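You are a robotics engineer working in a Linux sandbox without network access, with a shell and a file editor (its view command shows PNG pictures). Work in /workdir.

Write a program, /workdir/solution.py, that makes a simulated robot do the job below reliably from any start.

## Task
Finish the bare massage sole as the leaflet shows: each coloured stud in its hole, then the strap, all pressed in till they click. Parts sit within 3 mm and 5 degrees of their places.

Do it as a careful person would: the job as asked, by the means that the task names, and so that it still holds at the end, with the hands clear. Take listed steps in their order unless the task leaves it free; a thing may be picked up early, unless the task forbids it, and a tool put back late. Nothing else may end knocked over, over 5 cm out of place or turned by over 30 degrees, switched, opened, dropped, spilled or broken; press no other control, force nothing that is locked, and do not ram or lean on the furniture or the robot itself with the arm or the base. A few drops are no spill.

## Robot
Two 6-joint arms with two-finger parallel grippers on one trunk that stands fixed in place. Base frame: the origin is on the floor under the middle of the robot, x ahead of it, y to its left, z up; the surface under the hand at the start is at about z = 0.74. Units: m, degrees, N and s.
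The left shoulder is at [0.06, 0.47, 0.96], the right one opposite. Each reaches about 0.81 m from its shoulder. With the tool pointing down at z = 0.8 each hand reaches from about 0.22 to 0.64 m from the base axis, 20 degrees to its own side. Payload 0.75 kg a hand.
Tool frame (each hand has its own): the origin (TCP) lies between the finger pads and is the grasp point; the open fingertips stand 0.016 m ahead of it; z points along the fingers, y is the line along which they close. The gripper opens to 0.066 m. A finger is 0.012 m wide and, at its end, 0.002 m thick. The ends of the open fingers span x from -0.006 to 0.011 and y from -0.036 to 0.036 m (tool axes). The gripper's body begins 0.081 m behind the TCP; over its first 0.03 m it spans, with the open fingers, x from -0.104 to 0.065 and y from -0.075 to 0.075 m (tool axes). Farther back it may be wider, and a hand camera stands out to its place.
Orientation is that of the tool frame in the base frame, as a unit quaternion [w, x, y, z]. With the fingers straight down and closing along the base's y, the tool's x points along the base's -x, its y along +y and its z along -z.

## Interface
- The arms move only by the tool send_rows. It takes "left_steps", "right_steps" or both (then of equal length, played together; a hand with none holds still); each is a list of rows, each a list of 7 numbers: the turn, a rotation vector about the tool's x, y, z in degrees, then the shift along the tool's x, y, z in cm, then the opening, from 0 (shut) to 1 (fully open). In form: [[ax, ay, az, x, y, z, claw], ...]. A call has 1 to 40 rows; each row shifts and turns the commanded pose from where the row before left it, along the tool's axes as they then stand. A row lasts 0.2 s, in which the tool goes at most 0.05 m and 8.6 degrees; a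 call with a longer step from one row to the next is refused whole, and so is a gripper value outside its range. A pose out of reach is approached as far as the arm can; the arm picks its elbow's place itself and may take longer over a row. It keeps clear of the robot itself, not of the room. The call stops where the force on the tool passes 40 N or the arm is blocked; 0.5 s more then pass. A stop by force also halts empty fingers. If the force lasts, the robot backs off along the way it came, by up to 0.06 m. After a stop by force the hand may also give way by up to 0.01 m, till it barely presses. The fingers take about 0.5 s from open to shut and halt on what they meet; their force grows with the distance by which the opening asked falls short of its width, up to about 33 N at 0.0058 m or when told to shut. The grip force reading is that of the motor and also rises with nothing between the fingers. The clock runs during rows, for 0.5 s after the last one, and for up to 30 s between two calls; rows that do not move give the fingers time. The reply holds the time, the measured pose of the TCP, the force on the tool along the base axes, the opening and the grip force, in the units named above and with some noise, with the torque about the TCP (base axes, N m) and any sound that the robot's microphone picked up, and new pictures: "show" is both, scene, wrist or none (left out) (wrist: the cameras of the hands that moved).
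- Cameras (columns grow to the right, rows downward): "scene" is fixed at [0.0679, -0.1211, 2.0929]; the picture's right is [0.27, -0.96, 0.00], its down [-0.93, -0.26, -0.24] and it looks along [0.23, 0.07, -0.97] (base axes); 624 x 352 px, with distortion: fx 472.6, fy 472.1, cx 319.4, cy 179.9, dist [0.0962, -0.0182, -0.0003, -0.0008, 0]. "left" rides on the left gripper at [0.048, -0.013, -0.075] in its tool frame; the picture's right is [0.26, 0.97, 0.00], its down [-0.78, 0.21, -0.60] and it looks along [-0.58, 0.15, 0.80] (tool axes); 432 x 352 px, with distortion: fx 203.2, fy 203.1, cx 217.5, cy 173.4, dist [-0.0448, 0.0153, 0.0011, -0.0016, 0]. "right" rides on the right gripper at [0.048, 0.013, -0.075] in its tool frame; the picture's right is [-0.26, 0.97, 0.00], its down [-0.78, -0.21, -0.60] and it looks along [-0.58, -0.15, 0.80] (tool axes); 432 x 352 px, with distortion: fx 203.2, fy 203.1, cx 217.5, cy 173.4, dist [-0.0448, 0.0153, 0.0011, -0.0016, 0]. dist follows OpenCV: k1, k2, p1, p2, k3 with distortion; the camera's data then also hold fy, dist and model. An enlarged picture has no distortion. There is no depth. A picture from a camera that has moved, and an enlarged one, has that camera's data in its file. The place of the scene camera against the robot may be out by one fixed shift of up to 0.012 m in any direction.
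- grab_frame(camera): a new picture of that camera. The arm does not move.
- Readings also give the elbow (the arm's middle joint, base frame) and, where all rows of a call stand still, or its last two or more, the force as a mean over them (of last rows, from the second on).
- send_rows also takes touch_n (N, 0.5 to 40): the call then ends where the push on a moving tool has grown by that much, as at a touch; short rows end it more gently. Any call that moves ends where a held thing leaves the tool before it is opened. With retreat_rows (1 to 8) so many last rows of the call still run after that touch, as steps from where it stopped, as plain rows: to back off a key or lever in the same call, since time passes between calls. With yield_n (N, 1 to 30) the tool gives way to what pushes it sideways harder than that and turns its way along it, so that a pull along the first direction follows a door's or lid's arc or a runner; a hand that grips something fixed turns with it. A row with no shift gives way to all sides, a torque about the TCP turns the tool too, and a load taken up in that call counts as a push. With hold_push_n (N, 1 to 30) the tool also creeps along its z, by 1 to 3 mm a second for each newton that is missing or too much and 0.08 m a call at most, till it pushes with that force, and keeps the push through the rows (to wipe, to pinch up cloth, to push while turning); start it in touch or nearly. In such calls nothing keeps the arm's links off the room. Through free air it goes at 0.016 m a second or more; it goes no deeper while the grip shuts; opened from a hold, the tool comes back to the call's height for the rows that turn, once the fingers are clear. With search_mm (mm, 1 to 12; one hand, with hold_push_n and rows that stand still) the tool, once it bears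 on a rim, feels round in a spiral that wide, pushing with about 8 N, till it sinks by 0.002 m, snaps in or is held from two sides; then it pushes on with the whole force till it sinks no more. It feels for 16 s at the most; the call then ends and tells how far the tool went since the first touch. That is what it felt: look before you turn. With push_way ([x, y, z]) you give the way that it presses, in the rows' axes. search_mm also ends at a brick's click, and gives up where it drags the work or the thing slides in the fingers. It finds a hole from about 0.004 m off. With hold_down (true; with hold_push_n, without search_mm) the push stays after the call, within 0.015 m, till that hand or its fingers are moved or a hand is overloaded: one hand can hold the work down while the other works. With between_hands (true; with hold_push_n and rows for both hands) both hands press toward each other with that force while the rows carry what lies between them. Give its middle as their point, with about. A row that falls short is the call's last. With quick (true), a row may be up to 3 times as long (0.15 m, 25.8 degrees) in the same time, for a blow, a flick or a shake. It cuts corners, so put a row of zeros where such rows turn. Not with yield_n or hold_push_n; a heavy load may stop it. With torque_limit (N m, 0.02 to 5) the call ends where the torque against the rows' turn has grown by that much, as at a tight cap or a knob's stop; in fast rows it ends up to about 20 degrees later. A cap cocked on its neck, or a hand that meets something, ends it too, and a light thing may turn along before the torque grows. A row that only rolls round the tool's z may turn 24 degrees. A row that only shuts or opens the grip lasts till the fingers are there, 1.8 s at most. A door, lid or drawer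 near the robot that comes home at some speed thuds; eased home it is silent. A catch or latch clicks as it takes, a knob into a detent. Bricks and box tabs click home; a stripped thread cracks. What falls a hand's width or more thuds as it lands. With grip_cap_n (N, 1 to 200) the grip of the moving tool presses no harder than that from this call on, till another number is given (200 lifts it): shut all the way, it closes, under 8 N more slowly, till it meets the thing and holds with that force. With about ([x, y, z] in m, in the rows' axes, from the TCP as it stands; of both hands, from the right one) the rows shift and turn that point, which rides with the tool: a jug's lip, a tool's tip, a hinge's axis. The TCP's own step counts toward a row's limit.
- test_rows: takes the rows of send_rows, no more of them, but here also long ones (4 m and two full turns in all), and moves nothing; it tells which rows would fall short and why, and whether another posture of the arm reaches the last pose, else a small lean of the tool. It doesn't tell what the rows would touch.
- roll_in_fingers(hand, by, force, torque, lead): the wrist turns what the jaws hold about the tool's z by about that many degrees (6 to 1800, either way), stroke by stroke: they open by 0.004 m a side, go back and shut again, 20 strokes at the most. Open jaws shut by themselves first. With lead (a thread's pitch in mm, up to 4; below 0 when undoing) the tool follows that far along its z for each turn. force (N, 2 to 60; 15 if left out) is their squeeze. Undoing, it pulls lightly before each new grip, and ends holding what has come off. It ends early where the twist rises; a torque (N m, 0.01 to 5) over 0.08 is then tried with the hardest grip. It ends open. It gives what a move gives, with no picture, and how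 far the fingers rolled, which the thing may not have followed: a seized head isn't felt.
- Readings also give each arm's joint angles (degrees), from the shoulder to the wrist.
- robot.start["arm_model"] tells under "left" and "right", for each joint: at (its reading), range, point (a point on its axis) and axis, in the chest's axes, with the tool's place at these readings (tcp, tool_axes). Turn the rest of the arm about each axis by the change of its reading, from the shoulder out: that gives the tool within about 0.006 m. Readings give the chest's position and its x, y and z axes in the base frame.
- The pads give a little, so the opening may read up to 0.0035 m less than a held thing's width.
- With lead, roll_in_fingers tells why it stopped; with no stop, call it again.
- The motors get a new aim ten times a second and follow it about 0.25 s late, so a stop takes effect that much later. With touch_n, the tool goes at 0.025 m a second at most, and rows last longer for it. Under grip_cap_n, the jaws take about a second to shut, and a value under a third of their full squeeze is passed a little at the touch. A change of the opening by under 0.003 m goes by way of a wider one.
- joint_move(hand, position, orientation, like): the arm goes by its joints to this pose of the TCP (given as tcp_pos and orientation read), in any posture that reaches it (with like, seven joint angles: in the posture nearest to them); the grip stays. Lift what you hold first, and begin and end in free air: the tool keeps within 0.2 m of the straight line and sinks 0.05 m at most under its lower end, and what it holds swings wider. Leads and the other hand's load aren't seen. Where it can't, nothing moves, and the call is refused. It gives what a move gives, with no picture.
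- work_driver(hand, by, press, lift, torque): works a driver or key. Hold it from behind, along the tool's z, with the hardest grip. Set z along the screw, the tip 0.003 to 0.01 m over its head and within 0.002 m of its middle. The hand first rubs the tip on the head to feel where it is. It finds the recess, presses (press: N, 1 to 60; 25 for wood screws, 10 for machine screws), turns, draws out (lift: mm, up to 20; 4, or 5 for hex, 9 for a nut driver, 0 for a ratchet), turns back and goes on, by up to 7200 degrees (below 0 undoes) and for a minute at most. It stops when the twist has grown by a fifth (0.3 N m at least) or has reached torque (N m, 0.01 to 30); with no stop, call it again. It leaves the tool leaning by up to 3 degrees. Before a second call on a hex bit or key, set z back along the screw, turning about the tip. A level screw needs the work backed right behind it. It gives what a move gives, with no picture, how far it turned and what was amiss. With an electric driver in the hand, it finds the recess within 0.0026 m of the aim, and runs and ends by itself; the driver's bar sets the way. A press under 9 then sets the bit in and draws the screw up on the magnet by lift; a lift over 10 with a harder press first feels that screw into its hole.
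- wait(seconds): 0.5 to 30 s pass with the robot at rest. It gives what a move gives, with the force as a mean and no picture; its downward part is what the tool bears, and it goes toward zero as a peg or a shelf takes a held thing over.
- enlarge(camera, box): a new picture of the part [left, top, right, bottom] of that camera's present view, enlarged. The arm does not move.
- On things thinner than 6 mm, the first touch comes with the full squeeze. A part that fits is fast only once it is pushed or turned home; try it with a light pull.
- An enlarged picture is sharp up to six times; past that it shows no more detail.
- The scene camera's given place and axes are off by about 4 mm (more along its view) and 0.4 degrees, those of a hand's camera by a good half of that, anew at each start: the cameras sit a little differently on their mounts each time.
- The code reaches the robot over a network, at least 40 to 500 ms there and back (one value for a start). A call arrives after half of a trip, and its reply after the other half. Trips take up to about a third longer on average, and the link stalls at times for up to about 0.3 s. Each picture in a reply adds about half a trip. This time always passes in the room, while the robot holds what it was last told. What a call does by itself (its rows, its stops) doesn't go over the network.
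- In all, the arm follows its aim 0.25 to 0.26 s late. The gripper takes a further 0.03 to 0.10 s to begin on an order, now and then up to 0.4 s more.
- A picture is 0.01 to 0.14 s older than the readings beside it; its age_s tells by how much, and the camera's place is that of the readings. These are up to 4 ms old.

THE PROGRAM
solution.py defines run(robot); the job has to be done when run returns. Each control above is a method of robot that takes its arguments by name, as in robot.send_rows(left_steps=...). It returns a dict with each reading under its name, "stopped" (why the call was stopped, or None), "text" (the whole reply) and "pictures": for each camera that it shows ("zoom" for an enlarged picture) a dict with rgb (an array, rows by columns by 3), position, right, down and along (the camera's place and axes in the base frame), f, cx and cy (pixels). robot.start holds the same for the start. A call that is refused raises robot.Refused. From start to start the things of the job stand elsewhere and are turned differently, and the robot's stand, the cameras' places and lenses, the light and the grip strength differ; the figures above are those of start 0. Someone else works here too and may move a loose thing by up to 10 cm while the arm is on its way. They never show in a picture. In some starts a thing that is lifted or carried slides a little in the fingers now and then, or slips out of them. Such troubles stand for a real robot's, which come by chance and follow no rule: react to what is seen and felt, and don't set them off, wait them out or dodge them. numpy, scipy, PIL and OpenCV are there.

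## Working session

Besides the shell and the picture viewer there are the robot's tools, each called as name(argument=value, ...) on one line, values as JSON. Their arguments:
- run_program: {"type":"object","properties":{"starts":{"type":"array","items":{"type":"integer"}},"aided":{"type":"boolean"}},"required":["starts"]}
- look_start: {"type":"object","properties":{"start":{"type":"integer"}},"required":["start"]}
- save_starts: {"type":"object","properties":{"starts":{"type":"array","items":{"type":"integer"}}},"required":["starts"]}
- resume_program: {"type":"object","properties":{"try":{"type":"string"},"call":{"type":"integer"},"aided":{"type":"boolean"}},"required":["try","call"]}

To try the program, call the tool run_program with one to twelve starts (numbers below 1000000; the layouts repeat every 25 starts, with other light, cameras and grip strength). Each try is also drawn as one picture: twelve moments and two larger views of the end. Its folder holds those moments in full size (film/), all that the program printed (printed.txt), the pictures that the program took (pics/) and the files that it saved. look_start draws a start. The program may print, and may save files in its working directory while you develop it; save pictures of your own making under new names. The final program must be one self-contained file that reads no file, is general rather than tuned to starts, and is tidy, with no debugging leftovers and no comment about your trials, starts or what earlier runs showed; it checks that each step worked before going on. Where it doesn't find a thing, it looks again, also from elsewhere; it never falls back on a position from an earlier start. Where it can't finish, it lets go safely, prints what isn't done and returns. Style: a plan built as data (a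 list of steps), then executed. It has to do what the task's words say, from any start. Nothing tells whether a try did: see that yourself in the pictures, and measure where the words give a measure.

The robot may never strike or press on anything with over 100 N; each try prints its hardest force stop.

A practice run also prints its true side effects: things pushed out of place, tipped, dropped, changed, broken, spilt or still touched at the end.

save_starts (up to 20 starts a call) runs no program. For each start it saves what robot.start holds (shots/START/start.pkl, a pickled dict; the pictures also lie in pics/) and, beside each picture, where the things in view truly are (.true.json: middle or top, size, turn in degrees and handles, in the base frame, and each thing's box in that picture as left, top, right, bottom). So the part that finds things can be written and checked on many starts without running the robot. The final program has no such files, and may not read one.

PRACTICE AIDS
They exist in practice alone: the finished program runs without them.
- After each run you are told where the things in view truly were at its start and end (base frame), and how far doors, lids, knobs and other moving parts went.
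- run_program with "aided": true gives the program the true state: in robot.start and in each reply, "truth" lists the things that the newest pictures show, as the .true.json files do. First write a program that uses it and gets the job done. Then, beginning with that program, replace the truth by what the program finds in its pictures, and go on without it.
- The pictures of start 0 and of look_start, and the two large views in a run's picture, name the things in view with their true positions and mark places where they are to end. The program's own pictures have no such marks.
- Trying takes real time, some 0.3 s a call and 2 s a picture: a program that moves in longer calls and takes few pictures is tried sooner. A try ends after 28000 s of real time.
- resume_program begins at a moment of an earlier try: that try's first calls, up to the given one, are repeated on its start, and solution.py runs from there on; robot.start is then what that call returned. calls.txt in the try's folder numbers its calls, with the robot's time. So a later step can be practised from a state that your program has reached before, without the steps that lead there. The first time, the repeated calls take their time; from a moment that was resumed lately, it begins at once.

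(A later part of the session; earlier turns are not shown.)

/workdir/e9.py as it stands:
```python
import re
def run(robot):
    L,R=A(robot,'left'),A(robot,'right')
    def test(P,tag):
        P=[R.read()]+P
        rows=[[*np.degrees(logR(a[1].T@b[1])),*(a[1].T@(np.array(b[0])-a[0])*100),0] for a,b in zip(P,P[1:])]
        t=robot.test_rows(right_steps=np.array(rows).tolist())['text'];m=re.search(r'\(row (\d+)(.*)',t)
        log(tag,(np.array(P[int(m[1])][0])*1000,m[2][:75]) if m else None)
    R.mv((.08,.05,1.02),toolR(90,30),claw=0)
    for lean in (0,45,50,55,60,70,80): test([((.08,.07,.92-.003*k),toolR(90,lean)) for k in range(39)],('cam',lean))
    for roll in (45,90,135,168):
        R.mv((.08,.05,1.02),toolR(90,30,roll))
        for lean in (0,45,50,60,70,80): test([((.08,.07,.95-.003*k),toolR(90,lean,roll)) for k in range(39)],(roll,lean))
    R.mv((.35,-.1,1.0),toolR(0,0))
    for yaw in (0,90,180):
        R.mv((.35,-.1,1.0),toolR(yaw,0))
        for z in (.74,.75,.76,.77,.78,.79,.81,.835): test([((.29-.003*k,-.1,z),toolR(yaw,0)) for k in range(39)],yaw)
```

```bash
cd /workdir && cat src/p4_things.py src/p6_bench.py x1.py dv.py b6.py b3.py
```

```text
# ---------------------------------------------------------------- studs and strap

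PEG_TIP, HEAD_FOOT = 14.5 * MM, 4.5 * MM  # below a stud's origin, the middle of its head's straight side
STRAP_PEG, STRAP_TOP, STRAP_WIDTH = 8 * MM, 65 * MM, 44 * MM  # the strap's origin lies between its pegs' tips


def head_radius(kind):
    return (12.5 if kind == "white" else 9) * MM


def lathe(profile, count=32):
    angles = np.arange(count) * 2 * np.pi / count
    return np.vstack([at_height(np.column_stack([np.cos(angles), np.sin(angles)]) * r, z) for r, z in profile]) * MM


def arch(angle, out=0.0):
    """A point of the strap's band, or so many mm outside its middle layer."""
    return np.array([0, (42.5 + out) * np.cos(angle), 13.5 + (50 + out) * np.sin(angle)]) * MM


@functools.cache
def shape(kind):
    """The convex parts of a stud or of the strap."""
    if kind != "strap":
        r = head_radius(kind) / MM
        return [lathe([(2.5, -14.5), (4, -13), (4, -4.5)]),
                lathe([(r - 0.4, -4.5), (r, -4.1), (r, 4.5), (0.866 * r, 7), (0.5 * r, 8.83), (0, 9.5)])]
    angles = np.linspace(0, np.pi, 17)
    band = [np.array([arch(angle, out) + (side * STRAP_WIDTH / 2, 0, 0)
                      for angle in pair for out in (-1.5, 1.5) for side in (-1, 1)])
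            for pair in zip(angles, angles[1:])]
    feet = [np.array(list(itertools.product((-22, 22), (y - 5, y + 5), (8, 15)))) * MM for y in (-42.5, 42.5)]
    return band + feet + [lathe([(1.8, 0), (3, 1.3), (3, 8)], 12) + at_height(peg, 0) for peg in STRAP_PEGS]


class Thing:
    def __init__(self, kind, position, axes=np.eye(3)):
        self.kind, self.position, self.axes = kind, position, axes

    def parts(self):
        return [part @ self.axes.T + self.position for part in shape(self.kind)]

    def middle(self):
        return self.position + self.axes[:, 2] * (STRAP_TOP / 2 if self.kind == "strap" else -2 * MM)

    def radius(self):
        return 0.06 if self.kind == "strap" else 0.015

    def tilt(self):
        return np.arccos(np.clip(self.axes[2, 2], -1, 1))

    def lowest(self):
        return min(part[:, 2].min() for part in self.parts())

    def changed(self, shift, rotation=(0, 0, 0)):
        return Thing(self.kind, self.position + shift, turn(rotation) @ self.axes)

    def seen_from(self, position, axes):
        return Thing(self.kind, (self.position - position) @ axes, axes.T @ self.axes)

    def carried_by(self, position, axes):
        return Thing(self.kind, position + axes @ self.position, axes @ self.axes)


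def guess_strap(top, pixels, floor):
    """The upright strap whose silhouette best covers these pixels of an overhead view, and how well."""
    best, middle = (0, None), pixels.mean(0)
    for yaw in np.arange(-90, 90, 5) * DEG:
        strap = Thing("strap", at_height(top.on_level(middle, floor + 0.04), floor), about(2, yaw))
        moments = cv2.moments(top.silhouette(strap.parts()))
        if moments["m00"]:
            gap = middle - np.array([moments["m10"], moments["m01"]]) / moments["m00"]
            strap = strap.changed(at_height(gap[::-1] * MM, 0))
            shared = float(top.silhouette(strap.parts())[pixels[:, 1], pixels[:, 0]].sum())
            best = max(best, (shared / (moments["m00"] + len(pixels) - shared), strap), key=lambda b: b[0])
    return best


# ---------------------------------------------------------------- the bench

STAND_FRONT, STAND_TOP = 0.18, 0.835  # the plate that the robot stands on


def draw(heights, parts):
    for part in parts:
        hull = cv2.convexHull(np.int32(np.column_stack(cells(part)[::-1])))
        x, y, w, h = cv2.boundingRect(hull)
        patch = cv2.fillConvexPoly(np.zeros((h, w), np.float32), hull - np.int32([x, y]), float(part[:, 2].max()))
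        heights[y:y + h, x:x + w] = np.maximum(heights[y:y + h, x:x + w], patch)


class Relief:
    """The height of whatever stands on each cell of the table."""

    def __init__(self, heights):
        self.heights = heights
        self.grown = {gap: cv2.dilate(heights, disc(2 * gap + 1)) for gap in (1, 3, 6, 12)}

    def hides(self, points, eye):
        steps = np.geomspace(2, 120, 24)[:, None, None] * MM
        path = points + steps * unit(eye - points)
        return (self.heights[cells(path)] > path[..., 2] + MM).any(0)

    def crowding(self, positions, axes, opening):
        """A cost for each pose of the hand that grows as it comes near to things."""
        cost = np.zeros(len(positions))
        fingers = np.vstack(finger_shapes(opening))
        for skin, tiers in ((fingers, ((1, -1, 8), (3, -1, 2), (6, -1, 0.5))),
                            (HAND_SKIN, ((1, 0, 30), (3, 3, 6), (6, 6, 1.5), (12, 10, 0.5)))):
            points = positions[:, None] + skin @ axes.transpose(0, 2, 1)
            index = cells(points)
            for beside, above, price in tiers:
                touching = (self.grown[beside][index] + above * MM > points[..., 2]).sum(1)
                cost += price * np.where(touching > 0, 1 + np.sqrt(touching) / 4, 0)
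        return cost

    def headroom(self, positions, axes, skin):
        points = positions[:, None] + skin @ axes.transpose(0, 2, 1)
        return (points[..., 2] - self.grown[12][cells(points)]).min(1)


class Bench:
    """What is known of the table: sole, rack, loose and fitted parts, and things to keep clear of."""

    def __init__(self):
        self.sole = Plate(SOLE_HOLES, SOLE_OUTLINE, TABLE + 24 * MM)
        self.rack = Plate(RACK_HOLES, RACK_OUTLINE, TABLE + 14 * MM)
        self.loose, self.fitted = [], []
        self.clutter = np.full(MAP_SHAPE, TABLE, np.float32)
        self.foreign = np.zeros(MAP_SHAPE, bool)
        self.tabletop = np.zeros(MAP_SHAPE, bool)

    def seat(self, step):
        """The part of a step as it sits when pressed home."""
        kind, place = step
        rise = -STRAP_PEG if kind == "strap" else HEAD_FOOT
        return Thing(kind, self.sole.points(np.array(place) * MM) + rise * UP, about(2, self.sole.place[2]))

    def relief(self, without=None):
        heights = self.clutter.copy()
        draw(heights, [self.sole.body(), self.rack.body()])
        for thing in self.loose + [self.seat(step) for step in self.fitted]:
            if thing is not without:
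                draw(heights, thing.parts())
        heights[:1 + round((STAND_FRONT - MAP_CORNER[0]) / MM) + 6] = STAND_TOP + 0.015
        return Relief(heights)

    def learn_table_colour(self, views):
        grid = np.moveaxis(np.mgrid[-135:136:5, -115:116:5], 0, -1)
        points = at_height(self.rack.points(grid[(abs(grid) > (108, 85)).any(2)] * MM), TABLE)
        colours = []
        for view in views:
            pixels = view.project(points)
            free = (view.margin(pixels) > 0) & (sample(view.silhouette(view.fingers), pixels[None])[0] == 0)
            colours.append(sample(view.rgb, pixels[None])[0][free])
        colours = np.vstack(colours)
        colours = colours[colours.min(1) > 0.72 * colours.max(1)]
        views[0].camera.table_colour = np.median(colours[colours.sum(1) > np.quantile(colours.sum(1), 0.25)], 0)

    def map_clutter(self, top):
        """Find the finished slipper, the leaflet and whatever else has nothing to do with the job."""
        def on_map(mask, height):
            return sample(np.uint8(mask), top.project(map_points(TABLE + height))) > 0

        def raise_to(mask, height):
            self.clutter = np.maximum(self.clutter, np.float32(TABLE + mask * height))

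        colours = top.colours
        self.clutter = np.full(MAP_SHAPE, TABLE, np.float32)
        plates = morph(top.silhouette([self.sole.body(), self.rack.body()]), cv2.MORPH_DILATE, 7)
        self.tabletop = hull_mask(np.vstack(patches(morph(on_map(colours["table"], 0), cv2.MORPH_OPEN, 9), 1)[:1]))

        white = morph(colours["white"], cv2.MORPH_OPEN, 5)
        leaflet = np.zeros(MAP_SHAPE, bool)
        for pixels in patches(morph(white, cv2.MORPH_CLOSE, 7), 1500):
            behind = top.on_level(pixels, TABLE)[:, 0].min() > self.rack.place[0] + 0.12
            if behind and np.ptp(pixels[:, 0]) > 100:
                leaflet |= np.maximum.accumulate(on_map(hull_mask(pixels), 0), 0)
            else:
                raise_to(on_map(hull_mask(pixels), 0.012), 0.016)
        raise_to(leaflet, 0.03 + 2.5 * MM * np.cumsum(leaflet, 0))

        for pixels in patches(morph(colours["teal"], cv2.MORPH_CLOSE, 5), 600):
            board = morph(hull_mask(pixels), cv2.MORPH_DILATE, 7)
            board = on_map(board, 0.025) & on_map(board, 0.07)
            raise_to(board, 0.076)
            raise_to(morph(board, cv2.MORPH_DILATE, 21), 0.022)

        self.foreign = leaflet
        warm = (colours["wood"] | colours["strap"]) & ~plates & ~leaflet
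        for pixels in patches(morph(morph(warm, cv2.MORPH_CLOSE, 3), cv2.MORPH_OPEN, 7), 800):
            area = hull_mask(pixels)
            wood = np.argwhere(morph(area & colours["wood"] & ~plates, cv2.MORPH_OPEN, 7))[:, ::-1]
            if len(wood) < 8000:
                raise_to(on_map(morph(area & colours["wood"], cv2.MORPH_OPEN, 7), 0.012), 0.014)
                continue
            slab = on_map(hull_mask(wood), 0.024)
            raise_to(slab, 0.025)
            raise_to(morph(slab, cv2.MORPH_ERODE, 25), 0.04)
            self.foreign = self.foreign | slab
            for band in patches(morph(area & colours["strap"], cv2.MORPH_OPEN, 7), 2000)[:1]:
                draw(self.clutter, guess_strap(top, band, self.sole.top - STRAP_PEG)[1].parts())

    def spot_parts(self, top):
        """Loose studs and the loose strap in an overhead view; the studs are taken to stand upright."""
        found = []
        fitted = morph(top.silhouette([p for step in self.fitted for p in self.seat(step).parts()]), cv2.MORPH_DILATE, 7)
        for kind in ("white", "red", "green", "yellow"):
            radius = head_radius(kind) / MM
            mask = ndimage.binary_fill_holes(morph(top.colours[kind], cv2.MORPH_CLOSE, 3)) & ~fitted
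            for pixels in patches(morph(mask, cv2.MORPH_OPEN, 7), 0.8 * radius ** 2):
                if max(cv2.minAreaRect(np.float32(pixels))[1]) < 7 * radius:
                    stud = Thing(kind, top.on_level(pixels.mean(0), TABLE + PEG_TIP))
                    count = int(np.clip(len(pixels) / max(top.silhouette(stud.parts()).sum(), 1) + 0.5, 1, 3))
                    along = pixels @ np.linalg.eigh(np.cov(pixels.T))[1][:, 1]
                    found += [Thing(kind, top.on_level(part.mean(0), TABLE + PEG_TIP))
                              for part in np.array_split(pixels[np.argsort(along)], count)]
        for pixels in patches(morph(top.colours["strap"], cv2.MORPH_OPEN, 5), 1200):
            likeness, strap = guess_strap(top, pixels, TABLE)
            if likeness > 0.55:
                found.append(strap)
        return [thing for thing in found if self.tabletop[cells(thing.position)]
                and not self.foreign[cells(thing.position)] and self.clutter[cells(thing.position)] < TABLE + 0.05]


def run(robot):
    arms=[Arm(robot,s) for s in ('left','right')]
    for a in arms: a.follow([a.rest_joints()])
    sc=SceneCamera(robot);sc.tiles()
    T=robot.grab_frame(camera='scene')['truth']
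    sole=np.array([t for t in T if 'sole' in t['name']][0]['centre'])
    sup=min((t['centre'] for t in T if 'shelf support' in t['name']));rack=np.array(sup)+(.063,-.193,0)
    for a in arms:
        focus=rack if a.side=='left' else sole
        b=a.bearing(focus);d=norm((focus-a.shoulder)[:2])
        for db,dr,z,yaw,lean in ((0,0,.92,0,15),(10,-.06,.88,65,0),(-10,-.04,.88,-65,0),(-8,-.1,.87,15,35),(0,.05,.87,-35,35),(5,.09,.88,0,45),(-5,.05,.87,40,35),(0,-.05,.9,150,-25)):
            bb=b+db*DEG;r=min(d+dr,.555+.2*np.sin(lean*DEG)*np.cos(yaw*DEG))
            p=at_height(a.shoulder+about(2,bb)@(r,0,0),z)
            a.move(p,attitude(bb+yaw*DEG,lean*DEG));a.look()
            if yaw in (15,0): robot.enlarge(camera=a.side,box=[126,70,306,217])
        a.follow([a.rest_joints()])
    robot.grab_frame(camera='scene')
import pickle,glob,sys,time
exec(''.join(open(f).read() for f in sorted(glob.glob('/workdir/src/p*.py'))))
from mont import mont
np.set_printoptions(suppress=True,precision=1,linewidth=220)
def log(*a): print(*a)
def dec(r):
    r=dict(r);r['pictures']={k:dict(p,rgb=cv2.imdecode(p['rgb'],1)) for k,p in r['pictures'].items()};return r
def load(d):
    f=open(f'/workdir/runs/{d}/rec.pkl' if '/' not in d else d+'/rec.pkl','rb');o=[]
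    while True:
        try:o.append(pickle.load(f))
        except Exception:return o
class FR:
    def __init__(s,r): s.start=dec(r)
def pic(c): return list(dec(c[2])['pictures'].values())[0]
import json
def pics(d):
    o=[]
    for f in sorted(glob.glob(f'/workdir/runs/{d}/pics/*.png')):
        p={k:np.array(v) if isinstance(v,list) else v for k,v in json.load(open(f[:-3]+'json')).items()};p['rgb']=cv2.imread(f)[...,::-1].copy();o.append((f.split('_')[-1][:-4],p))
    return o
def d23(n):
    P=pics(f'023_start{n}');rb=FR.__new__(FR);rb.start=pickle.load(open(f'/workdir/shots/{n}/start.pkl','rb'))
    sc=SceneCamera(rb);arms={s:Arm(rb,s) for s in ('left','right')};T=[];W=[];Z=[];cur=sc
    for k,p in P[3:]:
        if k in arms: cur=arms[k];W.append(View(p,cur))
        elif k=='zoom': (T if cur is sc else Z).append(View(p,cur))
    return rb,sc,arms,T,W,Z
def truth0(n):
    seen={}
    for c in ('scene','left','right'):
        for t in json.load(open(f'/workdir/shots/{n%25}/pics/000_{c}.true.json'))['things']: seen[(t['name'],tuple(t['centre']))]=t
    return list(seen.values())
def showbench(B,top):
    h=B.relief().heights;im=np.clip(top.rgb*1.4,0,255).astype('u1')
    for z,c in ((.005,(255,255,0)),(.03,(255,0,255)),(.06,(0,255,255))): cv2.drawContours(im,cv2.findContours(np.uint8(h>TABLE+z),1,1)[0],-1,c)
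    cv2.drawContours(im,cv2.findContours(np.uint8(B.tabletop),1,1)[0],-1,(0,0,255))
    return im[::-1,::-1]
from dv import *
o=[];lab=[]
def sets():
    for n in (9,13,25,22,17,11):
        rb,sc,arms,T,W,Z=d23(n);yield n,T
    for n in (0,2,3,4,5,6,7,8,10,12):
        S=pickle.load(open(f'runs/005_start{n}/survey.pkl','rb'));rb=FR.__new__(FR);rb.start=S[0];sc=SceneCamera(rb)
        yield n,[View(r['pictures']['zoom'],sc) for r in S[1:]]
for n,T in sets():
    B=Bench();t=time.time()
    ok=[p.search(find_holes(T,p.top)) for p in (B.sole,B.rack)]
    B.learn_table_colour(T);top=Overhead(T,TABLE+PEG_TIP);B.map_clutter(top);B.loose=B.spot_parts(top)
    TR=truth0(n);off=B.sole.place[:2]-[t for t in TR if 'sole' in t['name']][0]['centre'][:2];used=set();s=[]
    for tr in TR:
        k=tr['name'].split()[0] if 'stud' in tr['name'] else 'strap' if 'strap' in tr['name'] else None
        if not k: continue
        c=[(norm(th.position[:2]-off-tr['centre'][:2])/MM,i) for i,th in enumerate(B.loose) if th.kind==k]
        if c and min(c)[0]<20: used.add(min(c)[1]);s.append(f'{k[0]}{min(c)[0]:.0f}'+(f"/{(heading(B.loose[min(c)[1]].axes[:,0])/DEG-tr['yaw'])%180-90:.0f}" if k=='strap' else ''))
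        else: s.append(f"MISS{k}{tr['centre']}")
    print(n,ok,' '.join(s),'extra',[(th.kind,th.position/MM) for i,th in enumerate(B.loose) if i not in used],round(time.time()-t,1))
    o.append(showbench(B,top));lab.append(n)
mont(o[:6],2,'v/a.png',scale=.7,labels=lab);mont(o[6:],3,'v/b.png',scale=.47,labels=lab[6:])
from dv import *
out={}
for n in (9,13,25,22,17,11):
    rb,sc,arms,T,W,Z=d23(n);t=time.time()
    sole,rack=Plate(SOLE_HOLES,None,.764),Plate(RACK_HOLES,None,float(sys.argv[1]))
    for p in (sole,rack):
        f=find_holes(T,p.top);print(n,len(f),p.search(f,7),end=' ')
    C=Calibration([sole,rack])
    for a in arms.values(): print(C.add_arm(a,[v for v in W if v.camera is a][::-1][:1]+[v for v in W if v.camera is a][:-1]),end=' ')
    C.finish(list(arms.values()),sc,T)
    print(sole.place/[MM,MM,DEG],rack.place/[MM,MM,DEG],round(time.time()-t))
    print('   ',' '.join(f'{len(k)}:{np.sqrt(((v.project(C.holes()[k])-p)**2).mean()):.2f}' for v,k,p in C.sightings))
    for a in arms.values(): print('   ',a.errors[:6]/DEG,a.errors[6:12]/MM,a.errors[12:]/DEG)
    out[n]=(sole.place,rack.place,sc.errors,{k:a.errors for k,a in arms.items()})
pickle.dump(out,open('c23.pkl','wb'))
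```

View /workdir/start0/pics/000_scene.png

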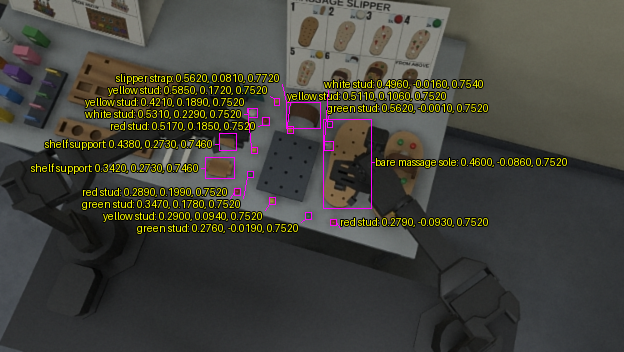

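View /workdir/v/b.png

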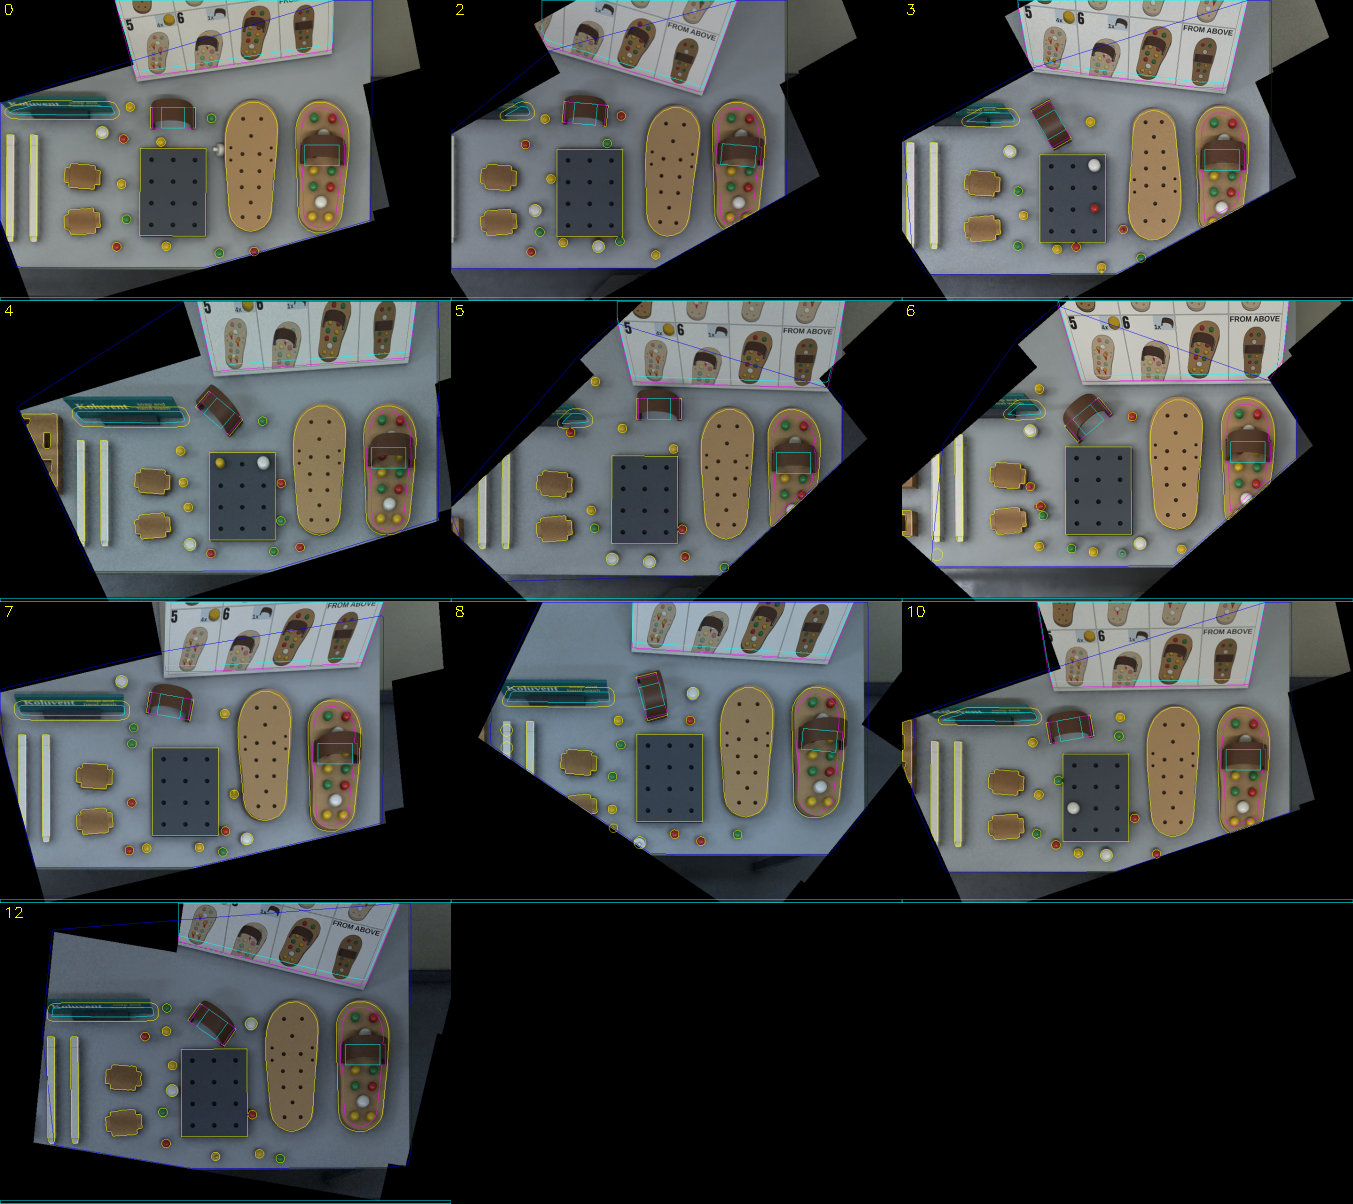

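```bash
cd /workdir && cat tab.py mont.py && python3 tab.py 0 1 3 && ls runs | head -100 && cat shots/0/pics/000_scene.true.json | head -c 2500
```

```text
import json,sys
for i in map(int,sys.argv[1:]):
    seen={}
    for c in ('scene','left','right'):
        for t in json.load(open(f'shots/{i}/pics/000_{c}.true.json'))['things']:
            seen[(t['name'],tuple(t['centre']))]=t
    s=[]
    for t in seen.values():
        n=t['name']
        if 'stud' in n:
            s.append(f"{n[0]}({t['centre'][0]*1000:.0f},{t['centre'][1]*1000:.0f}"+(f",z{t['centre'][2]*1000:.0f}" if abs(t['centre'][2]-.752)>.0006 else '')+(f",T{t['tilt']}" if t['tilt'] else '')+")")
    o=[(t['name'][-5:],t['centre'],t['yaw'],t['tilt']) for t in seen.values() if 'sole' in t['name'] or 'strap' in t['name']]
    print(i,len(s),o);print('   ',' '.join(s))
import cv2,numpy as np
def mont(ims,cols,path,scale=1,labels=None,gain=1):
    ims=[cv2.resize(np.clip(i.astype(np.float32)*gain,0,255).astype(np.uint8),None,fx=scale,fy=scale,interpolation=cv2.INTER_AREA if scale<1 else cv2.INTER_CUBIC) for i in ims]
    ims=[np.dstack([i]*3) if i.ndim==2 else i for i in ims]
    h=max(i.shape[0] for i in ims);w=max(i.shape[1] for i in ims)
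    rows=(len(ims)+cols-1)//cols
    M=np.zeros((rows*h,cols*w,3),np.uint8)
    for k,i in enumerate(ims):
        y,x=k//cols*h,k%cols*w
        M[y:y+i.shape[0],x:x+i.shape[1]]=i
        if labels: cv2.putText(M,str(labels[k]),(x+3,y+14),0,0.5,(255,255,0),1)
    cv2.imwrite(path,M[:,:,::-1])
0 12 [(' sole', [0.46, -0.086, 0.752], -90.0, 0), ('strap', [0.562, 0.081, 0.772], -89.0, 0)]
    r(517,185) g(347,178) w(531,229) y(290,94) r(289,199) g(562,-1) y(511,106) r(279,-93) g(276,-19) w(496,-16,z754,T112) y(421,189) y(585,172)
1 12 [(' sole', [0.462, -0.147, 0.752], -92.0, 0), ('strap', [0.567, -0.017, 0.772], -88.0, 0)]
    r(280,30) g(281,-85) w(270,80,T166) y(474,76,z756) r(592,125) g(332,-93,z749,T90) y(462,-53) r(534,22,T160) g(297,-19) w(533,179) y(334,140) y(435,134)
3 12 [(' sole', [0.454, -0.092, 0.752], 91.0, 0), ('strap', [0.56, 0.125, 0.772], -152.0, 0)]
    r(339,-26,T161) g(305,196) w(505,212) y(297,114) r(383,33,z756) g(421,196) y(369,184) r(302,73) g(278,-65) w(474,34,z756) y(257,20,z749,T90) y(567,43)
002_start1
004_start1
005_start0
005_start10
005_start11
005_start12
005_start2
005_start3
005_start4
005_start5
005_start6
005_start7
005_start8
005_start9
006_start10
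006_start13
007_start24
007_start5
007_start6
008_start24
008_start5
009_start24
009_start5
010_start24
011_start24
012_start24
013_start24
014_start24
015_start24
016_start24
017_start24
018_start24
019_start24
020_start24
021_start24
022_start24
023_start11
023_start13
023_start17
023_start22
023_start25
023_start9
{"time_s": 0.0, "things": [{"name": "bare massage sole", "centre": [0.46, -0.086, 0.752], "size": [0.113, 0.275, 0.024], "yaw": -90.0, "tilt": 0, "foot_top_z": [0.74, 0.764], "box": [323, 119, 371, 208]}, {"name": "red stud", "centre": [0.517, 0.185, 0.752], "size": [0.018, 0.018, 0.024], "yaw": 165.0, "tilt": 0, "foot_top_z": [0.74, 0.765], "box": [262, 117, 269, 125]}, {"name": "green stud", "centre": [0.347, 0.178, 0.752], "size": [0.018, 0.018, 0.024], "yaw": 133.0, "tilt": 0, "foot_top_z": [0.74, 0.764], "box": [247, 171, 253, 177]}, {"name": "white stud", "centre": [0.531, 0.229, 0.752], "size": [0.025, 0.025, 0.024], "yaw": 55.0, "tilt": 0, "foot_top_z": [0.74, 0.765], "box": [248, 108, 257, 117]}, {"name": "yellow stud", "centre": [0.29, 0.094, 0.752], "size": [0.018, 0.018, 0.024], "yaw": 128.0, "tilt": 0, "foot_top_z": [0.74, 0.764], "box": [269, 197, 275, 204]}, {"name": "red stud", "centre": [0.289, 0.199, 0.752], "size": [0.018, 0.018, 0.024], "yaw": 137.0, "tilt": 0, "foot_top_z": [0.74, 0.764], "box": [234, 188, 240, 195]}, {"name": "green stud", "centre": [0.562, -0.001, 0.752], "size": [0.018, 0.018, 0.024], "yaw": -5.0, "tilt": 0, "foot_top_z": [0.74, 0.764], "box": [327, 121, 332, 127]}, {"name": "yellow stud", "centre": [0.511, 0.106, 0.752], "size": [0.018, 0.018, 0.024], "yaw": -27.0, "tilt": 0, "foot_top_z": [0.74, 0.764], "box": [287, 126, 293, 133]}, {"name": "red stud", "centre": [0.279, -0.093, 0.752], "size": [0.018, 0.018, 0.024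], "yaw": 22.0, "tilt": 0, "foot_top_z": [0.74, 0.764], "box": [330, 219, 336, 225]}, {"name": "green stud", "centre": [0.276, -0.019, 0.752], "size": [0.018, 0.018, 0.024], "yaw": -141.0, "tilt": 0, "foot_top_z": [0.74, 0.764], "box": [305, 212, 311, 219]}, {"name": "white stud", "centre": [0.496, -0.016, 0.754], "size": [0.025, 0.025, 0.024], "yaw": 143.0, "tilt": 112, "foot_top_z": [0.734, 0.774], "box": [324, 141, 333, 150]}, {"name": "yellow stud", "centre": [0.421, 0.189, 0.752], "size": [0.018, 0.018, 0.024], "yaw": 61.0, "tilt": 0, "foot_top_z": [0.74, 0.764], "box": [251, 147, 257, 153]}, {"name": "yellow stud", "centre": [0.585, 0.172, 0.752], "size": [0.018, 0.018, 0.024], "yaw": -76.0, "tilt": 0, "foot_top_z": [0.74, 0.764], "box": [274, 98, 279, 105]}, {"name": "slipper strap", "centre": [0.562, 0.081, 0.772], "size": [0.095, 0.044, 0.065], "yaw": -89.0, "tilt": 0, "foot_top_z": [0.74, 0.805], "box": [286, 102, 320, 128]}, {"name": "shelf support", "centre": [0.342, 0.273, 0.746], "size": [0
```

```bash
cd /workdir && python3 tab.py $(seq 0 24) | awk 'NR%2==1{printf "%s ", $0; next}{print}' | sed "s/(' sole', //; s/('strap', //" | cut -c1-330; cat show.py; python3 show.py runs/020_start24; ls -la v | tail -20
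```

```text
0 12 [[0.46, -0.086, 0.752], -90.0, 0), [0.562, 0.081, 0.772], -89.0, 0)]     r(517,185) g(347,178) w(531,229) y(290,94) r(289,199) g(562,-1) y(511,106) r(279,-93) g(276,-19) w(496,-16,z754,T112) y(421,189) y(585,172)
1 12 [[0.462, -0.147, 0.752], -92.0, 0), [0.567, -0.017, 0.772], -88.0, 0)]     r(280,30) g(281,-85) w(270,80,T166) y(474,76,z756) r(592,125) g(332,-93,z749,T90) y(462,-53) r(534,22,T160) g(297,-19) w(533,179) y(334,140) y(435,134)
2 12 [[0.45, -0.042, 0.752], -93.0, 0), [0.571, 0.14, 0.772], -93.0, 0)]     r(279,254) g(322,235) w(368,244) y(434,212) r(567,63) g(510,93) y(273,-10) r(506,266) g(302,66) w(292,111) y(561,224) y(299,186)
3 12 [[0.454, -0.092, 0.752], 91.0, 0), [0.56, 0.125, 0.772], -152.0, 0)]     r(339,-26,T161) g(305,196) w(505,212) y(297,114) r(383,33,z756) g(421,196) y(369,184) r(302,73) g(278,-65) w(474,34,z756) y(257,20,z749,T90) y(567,43)
4 12 [[0.46, -0.236, 0.752], -90.0, 0), [0.581, -0.022, 0.772], -133.0, 0)]     r(282,-3) g(565,-114) w(302,40) y(474,-24,z756) r(295,-194) g(286,-138) y(502,61) r(432,-154) g(352,-153) w(474,-116,z756) y(434,56) y(381,45)
5 12 [[0.46, -0.145, 0.752], -90.0, 0), [0.596, 0.0, 0.772], -91.0, 0)]     r(342,-51) g(261,-141) w(279,97) y(513,-31) r(284,-57) g(344,136) y(655,136) r(547,188) g(287,-197) w(274,17) y(556,78) y(382,143)
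6 12 [[0.46, -0.136, 0.752], -90.0, 0), [0.553, 0.05, 0.772], -50.0, 0)]     r(374,156,z749,T90) g(283,87) w(293,-59) y(288,156) r(414,175,T160) g(352,147) y(275,41) r(560,-43) g(273,-19,T161) w(532,171) y(280,-146) y(619,154)
7 12 [[0.481, -0.138, 0.752], -89.0, 0), [0.584, 0.063, 0.772], -102.0, 0)]     r(381,143) g(277,-49) w(304,-99) y(287,1) r(321,-55) g(540,139) y(570,-54) r(280,149) g(506,143) w(635,165) y(285,112) y(401,-74,T160)
8 12 [[0.51, -0.182, 0.752], -90.0, 0), [0.626, 0.018, 0.772], -167.0, 0)]     r(321,-86) g(458,101) w(315,45,T166) y(307,81) r(336,-30) g(335,-163) y(576,89) r(576,-63) g(525,83) w(633,-69) y(344,101) y(388,101)
9 12 [[0.465, -0.243, 0.752], -89.0, 0), [0.575, -0.059, 0.772], -104.0, 0)]     r(271,-61) g(515,-159) w(433,48) y(468,-173,T160) r(269,-159) g(561,-150) y(332,9) r(502,44) g(340,52) w(274,-227) y(273,-100) y(570,29)
10 12 [[0.46, -0.136, 0.752], -90.0, 0), [0.55, 0.085, 0.772], 99.0, 0)]     r(303,115) g(327,156) w(382,77,z756) y(410,152) r(283,-100) g(536,-20) y(285,67) r(360,-54) g(441,110) w(282,7) y(522,165) y(577,-23)
11 12 [[0.42, -0.037, 0.752], -91.0, 0), [0.584, 0.116, 0.772], -88.0, 0)]     r(524,245) g(508,161) w(269,164) y(368,50) r(503,294) g(569,224) y(509,80) r(426,29,T153) g(287,245) w(373,244,T166) y(527,113) y(280,56)
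12 12 [[0.46, -0.186, 0.752], -90.0, 0), [0.549, -0.016, 0.772], 52.0, 0)]     r(525,126) g(265,-160) w(550,-99) y(463,68) r(298,82) g(364,89) y(270,-23,T160) r(358,-101) g(585,79) w(410,68) y(275,-116) y(536,80)
13 12 [[0.46, -0.136, 0.752], -90.0, 0), [0.568, 0.059, 0.772], 96.0, 0)]     r(314,153) g(565,-46) w(501,189) y(419,134) r(604,-26) g(286,-95) y(278,112) r(471,133,T160) g(356,134) w(429,-51,z750,T47) y(524,-39) y(276,-3)
14 12 [[0.487, -0.091, 0.752], -89.0, 0), [0.58, 0.097, 0.772], -87.0, 0)]     r(538,66,T161) g(418,-2) w(293,-55) y(302,77) r(470,-30,T160) g(286,157) y(365,197) r(302,-101) g(460,203) w(599,20) y(541,209) y(469,162)
15 12 [[0.462, -0.047, 0.752], -91.0, 0), [0.542, 0.097, 0.772], -81.0, 0)]     r(326,49) g(484,212) w(349,240) y(606,191) r(497,302) g(612,74) y(270,144) r(277,35) g(551,229) w(278,234) y(379,50) y(467,45)
16 12 [[0.51, -0.235, 0.752], -90.0, 0), [0.623, -0.008, 0.772], 54.0, 0)]     r(577,94) g(537,25) w(346,-106) y(412,-152) r(346,39) g(341,-152) y(584,-87) r(324,-47) g(496,40) w(425,39) y(329,-237) y(640,-98)
17 12 [[0.556, -0.183, 0.752], -89.0, 0), [0.658, 0.026, 0.772], -106.0, 0)]     r(351,48) g(572,-48) w(570,123) y(625,-61) r(327,98) g(327,-5) y(393,65) r(387,-19,z756) g(577,64) w(480,62,z750,T47) y(344,-126) y(434,91)
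18 12 [[0.532, -0.095, 0.752], -90.0, 0), [0.62, 0.032, 0.772], 170.0, 0)]     r(529,165) g(437,202) w(386,126,z756) y(325,187) r(350,-119) g(654,137) y(568,193) r(486,180) g(394,-49,z749,T90) w(593,131) y(478,125,z756) y(324,84,T160)
19 12 [[0.421, -0.093, 0.752], -88.0, 0), [0.56, 0.141, 0.772], 103.0, 0)]     r(407,198) g(518,229) w(316,200) y(474,126,z756) r(560,-4) g(510,44) y(278,70) r(474,34,z756) g(354,-24,T160) w(263,127) y(607,9) y(275,16)
20 12 [[0.476, -0.036, 0.752], -90.0, 0), [0.588, 0.152, 0.772], -85.0, 0)]     r(275,166) g(346,49) w(538,66,T166) y(296,-39) r(470,254) g(332,230) y(526,192) r(474,130,z756) g(283,27) w(516,258) y(415,49) y(428,246)
21 12 [[0.513, -0.201, 0.752], -90.0, 0), [0.623, -0.053, 0.772], -109.0, 0)]     r(411,-101) g(332,-189) w(422,91) y(560,27) r(629,38) g(574,143) y(376,91) r(474,105) g(588,-64,T160) w(337,-15) y(331,-127) y(332,66)
22 12 [[0.494, -0.241, 0.752], -89.0, 0), [0.63, -0.077, 0.772], 144.0, 0)]     r(600,3) g(437,11) w(319,37) y(335,-57) r(413,-177,T160) g(458,-149) y(320,-9,T160) r(444,51) g(506,34) w(599,64) y(529,-172,T140) y(337,-115)
23 12 [[0.501, -0.19, 0.752], -88.0, 0), [0.633, 0.011, 0.772], -77.0, 0)]     r(331,109) g(551,128) w(347,-30) y(645,-72) r(371,73) g(491,64) y(332,16) r(560,3) g(421,103) w(503,-101,z750,T47) y(342,-79) y(328,-234)
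24 12 [[0.442, -0.144, 0.752], -90.0, 0), [0.572, 0.017, 0.772], -87.0, 0)]     r(275,-92) g(397,135) w(292,52) y(284,-38) r(281,146) g(455,135) y(277,1) r(505,142) g(590,-59) w(474,-16,z756) y(547,-60) y(430,-54)
import pickle,sys
from mont import mont
ims=pickle.load(open(sys.argv[1]+'/ims.pkl','rb'))
a,b=(int(sys.argv[2]),int(sys.argv[3])) if len(sys.argv)>2 else (0,99)
ims=ims[a:b];n=len(ims);c=3 if n<=9 else 4 if n<=16 else 6
mont([i[1]['rgb'] for i in ims],c,'v/a.png',scale=min(1,1300/c/ims[0][1]['rgb'].shape[1]),labels=[i[0] for i in ims],gain=1.6)
total 15800
drwxr-xr-x 2 agent agent    4096 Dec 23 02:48 .
drwxr-xr-x 9 agent agent    4096 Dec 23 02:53 ..
-rw-r--r-- 1 agent agent 1242855 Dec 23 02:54 a.png
-rw-r--r-- 1 agent agent 1525384 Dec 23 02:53 b.png
-rw-r--r-- 1 agent agent 2565575 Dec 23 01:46 sc0.png
-rw-r--r-- 1 agent agent 2723804 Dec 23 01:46 sc12.png
-rw-r--r-- 1 agent agent 2832753 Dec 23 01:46 sc16.png
-rw-r--r-- 1 agent agent 2700383 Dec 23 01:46 sc4.png
-rw-r--r-- 1 agent agent 2565980 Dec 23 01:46 sc8.png
```

View /workdir/v/a.png

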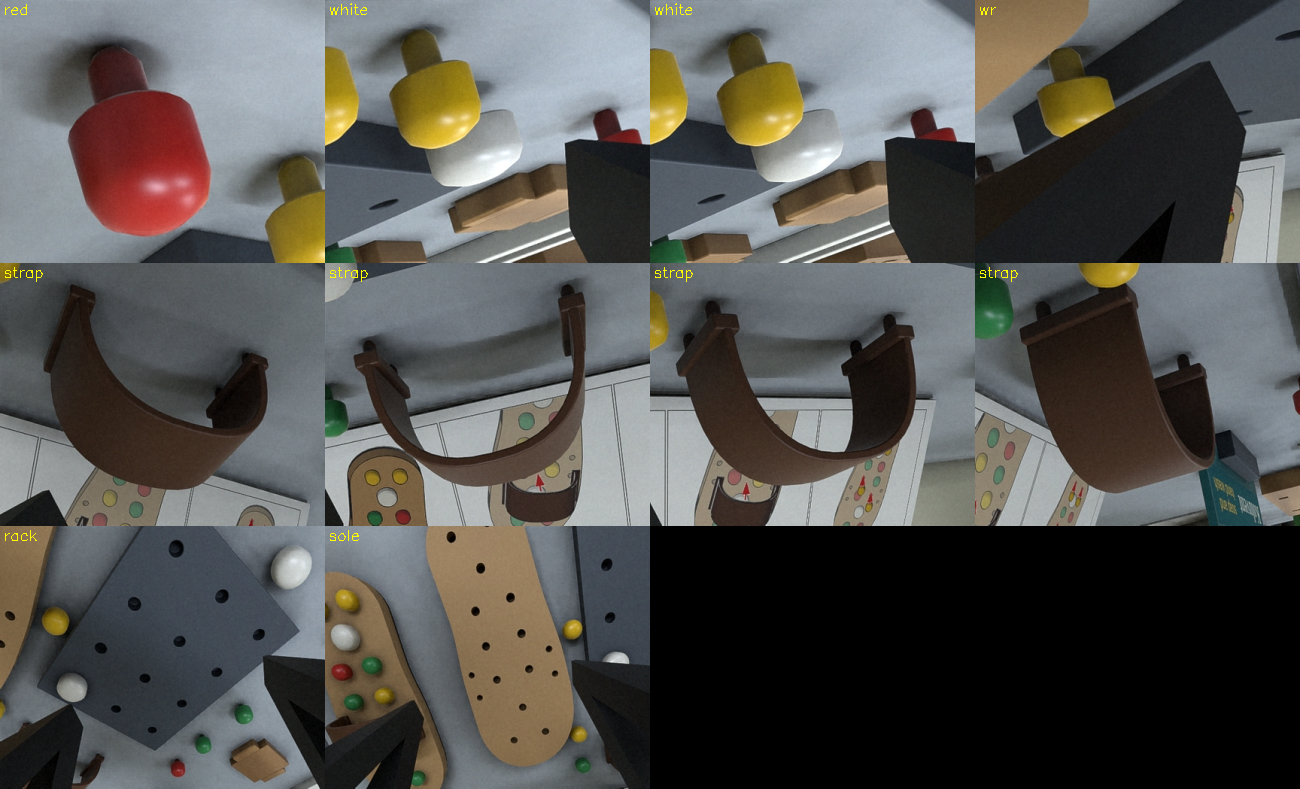

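```bash
cd /workdir && python3 show.py runs/022_start24 && cp v/a.png v/c.png && cat e9.py && cat lib1.py | head -80
```

```text
Traceback (most recent call last):
  File "/workdir/show.py", line 3, in <module>
    ims=pickle.load(open(sys.argv[1]+'/ims.pkl','rb'))
                    ~~~~^^^^^^^^^^^^^^^^^^^^^^^^^^^^^
FileNotFoundError: [Errno 2] No such file or directory: 'runs/022_start24/ims.pkl'
```

```bash
cd /workdir && ls runs/01[2-9]_start24 runs/02[12]_start24 | grep -v "^$" | tr '\n' ' '; python3 show.py runs/019_start24 0 9 || python3 show.py runs/018_start24 0 9; cat runs/019_start24/calls.txt | tail -22 | cut -c1-200
```

```text
runs/012_start24: calls.txt film film.png log.txt pics printed.txt solution.py runs/013_start24: calls.txt e5.pkl film film.png log.txt pics printed.txt solution.py runs/014_start24: calls.txt film film.png log.txt pics printed.txt solution.py runs/015_start24: calls.txt film film.png log.txt pics printed.txt solution.py runs/016_start24: calls.txt film film.png ims.pkl log.txt pics printed.txt solution.py runs/017_start24: calls.txt film film.png ims.pkl log.txt pics printed.txt solution.py runs/018_start24: calls.txt film film.png ims.pkl log.txt pics printed.txt solution.py runs/019_start24: calls.txt film film.png ims.pkl log.txt pics printed.txt solution.py runs/021_start24: calls.txt film film.png log.txt pics printed.txt solution.py runs/022_start24: calls.txt film film.png log.txt pics printed.txt solution.py 65 84.3 s send_rows
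66 85.9 s send_rows
67 87.2 s send_rows
68 88.6 s send_rows
69 89.8 s send_rows
70 91.4 s send_rows
71 91.9 s enlarge
72 93.9 s send_rows
73 94.3 s grab_frame
74 96.6 s send_rows
75 98.1 s send_rows
76 99.5 s send_rows
77 100.9 s send_rows
78 102.2 s send_rows
79 102.8 s enlarge
80 106.2 s send_rows
81 106.6 s enlarge
82 108.2 s send_rows
83 110.2 s send_rows
84 110.6 s enlarge
85 112.5 s send_rows
86 113.0 s enlarge
```

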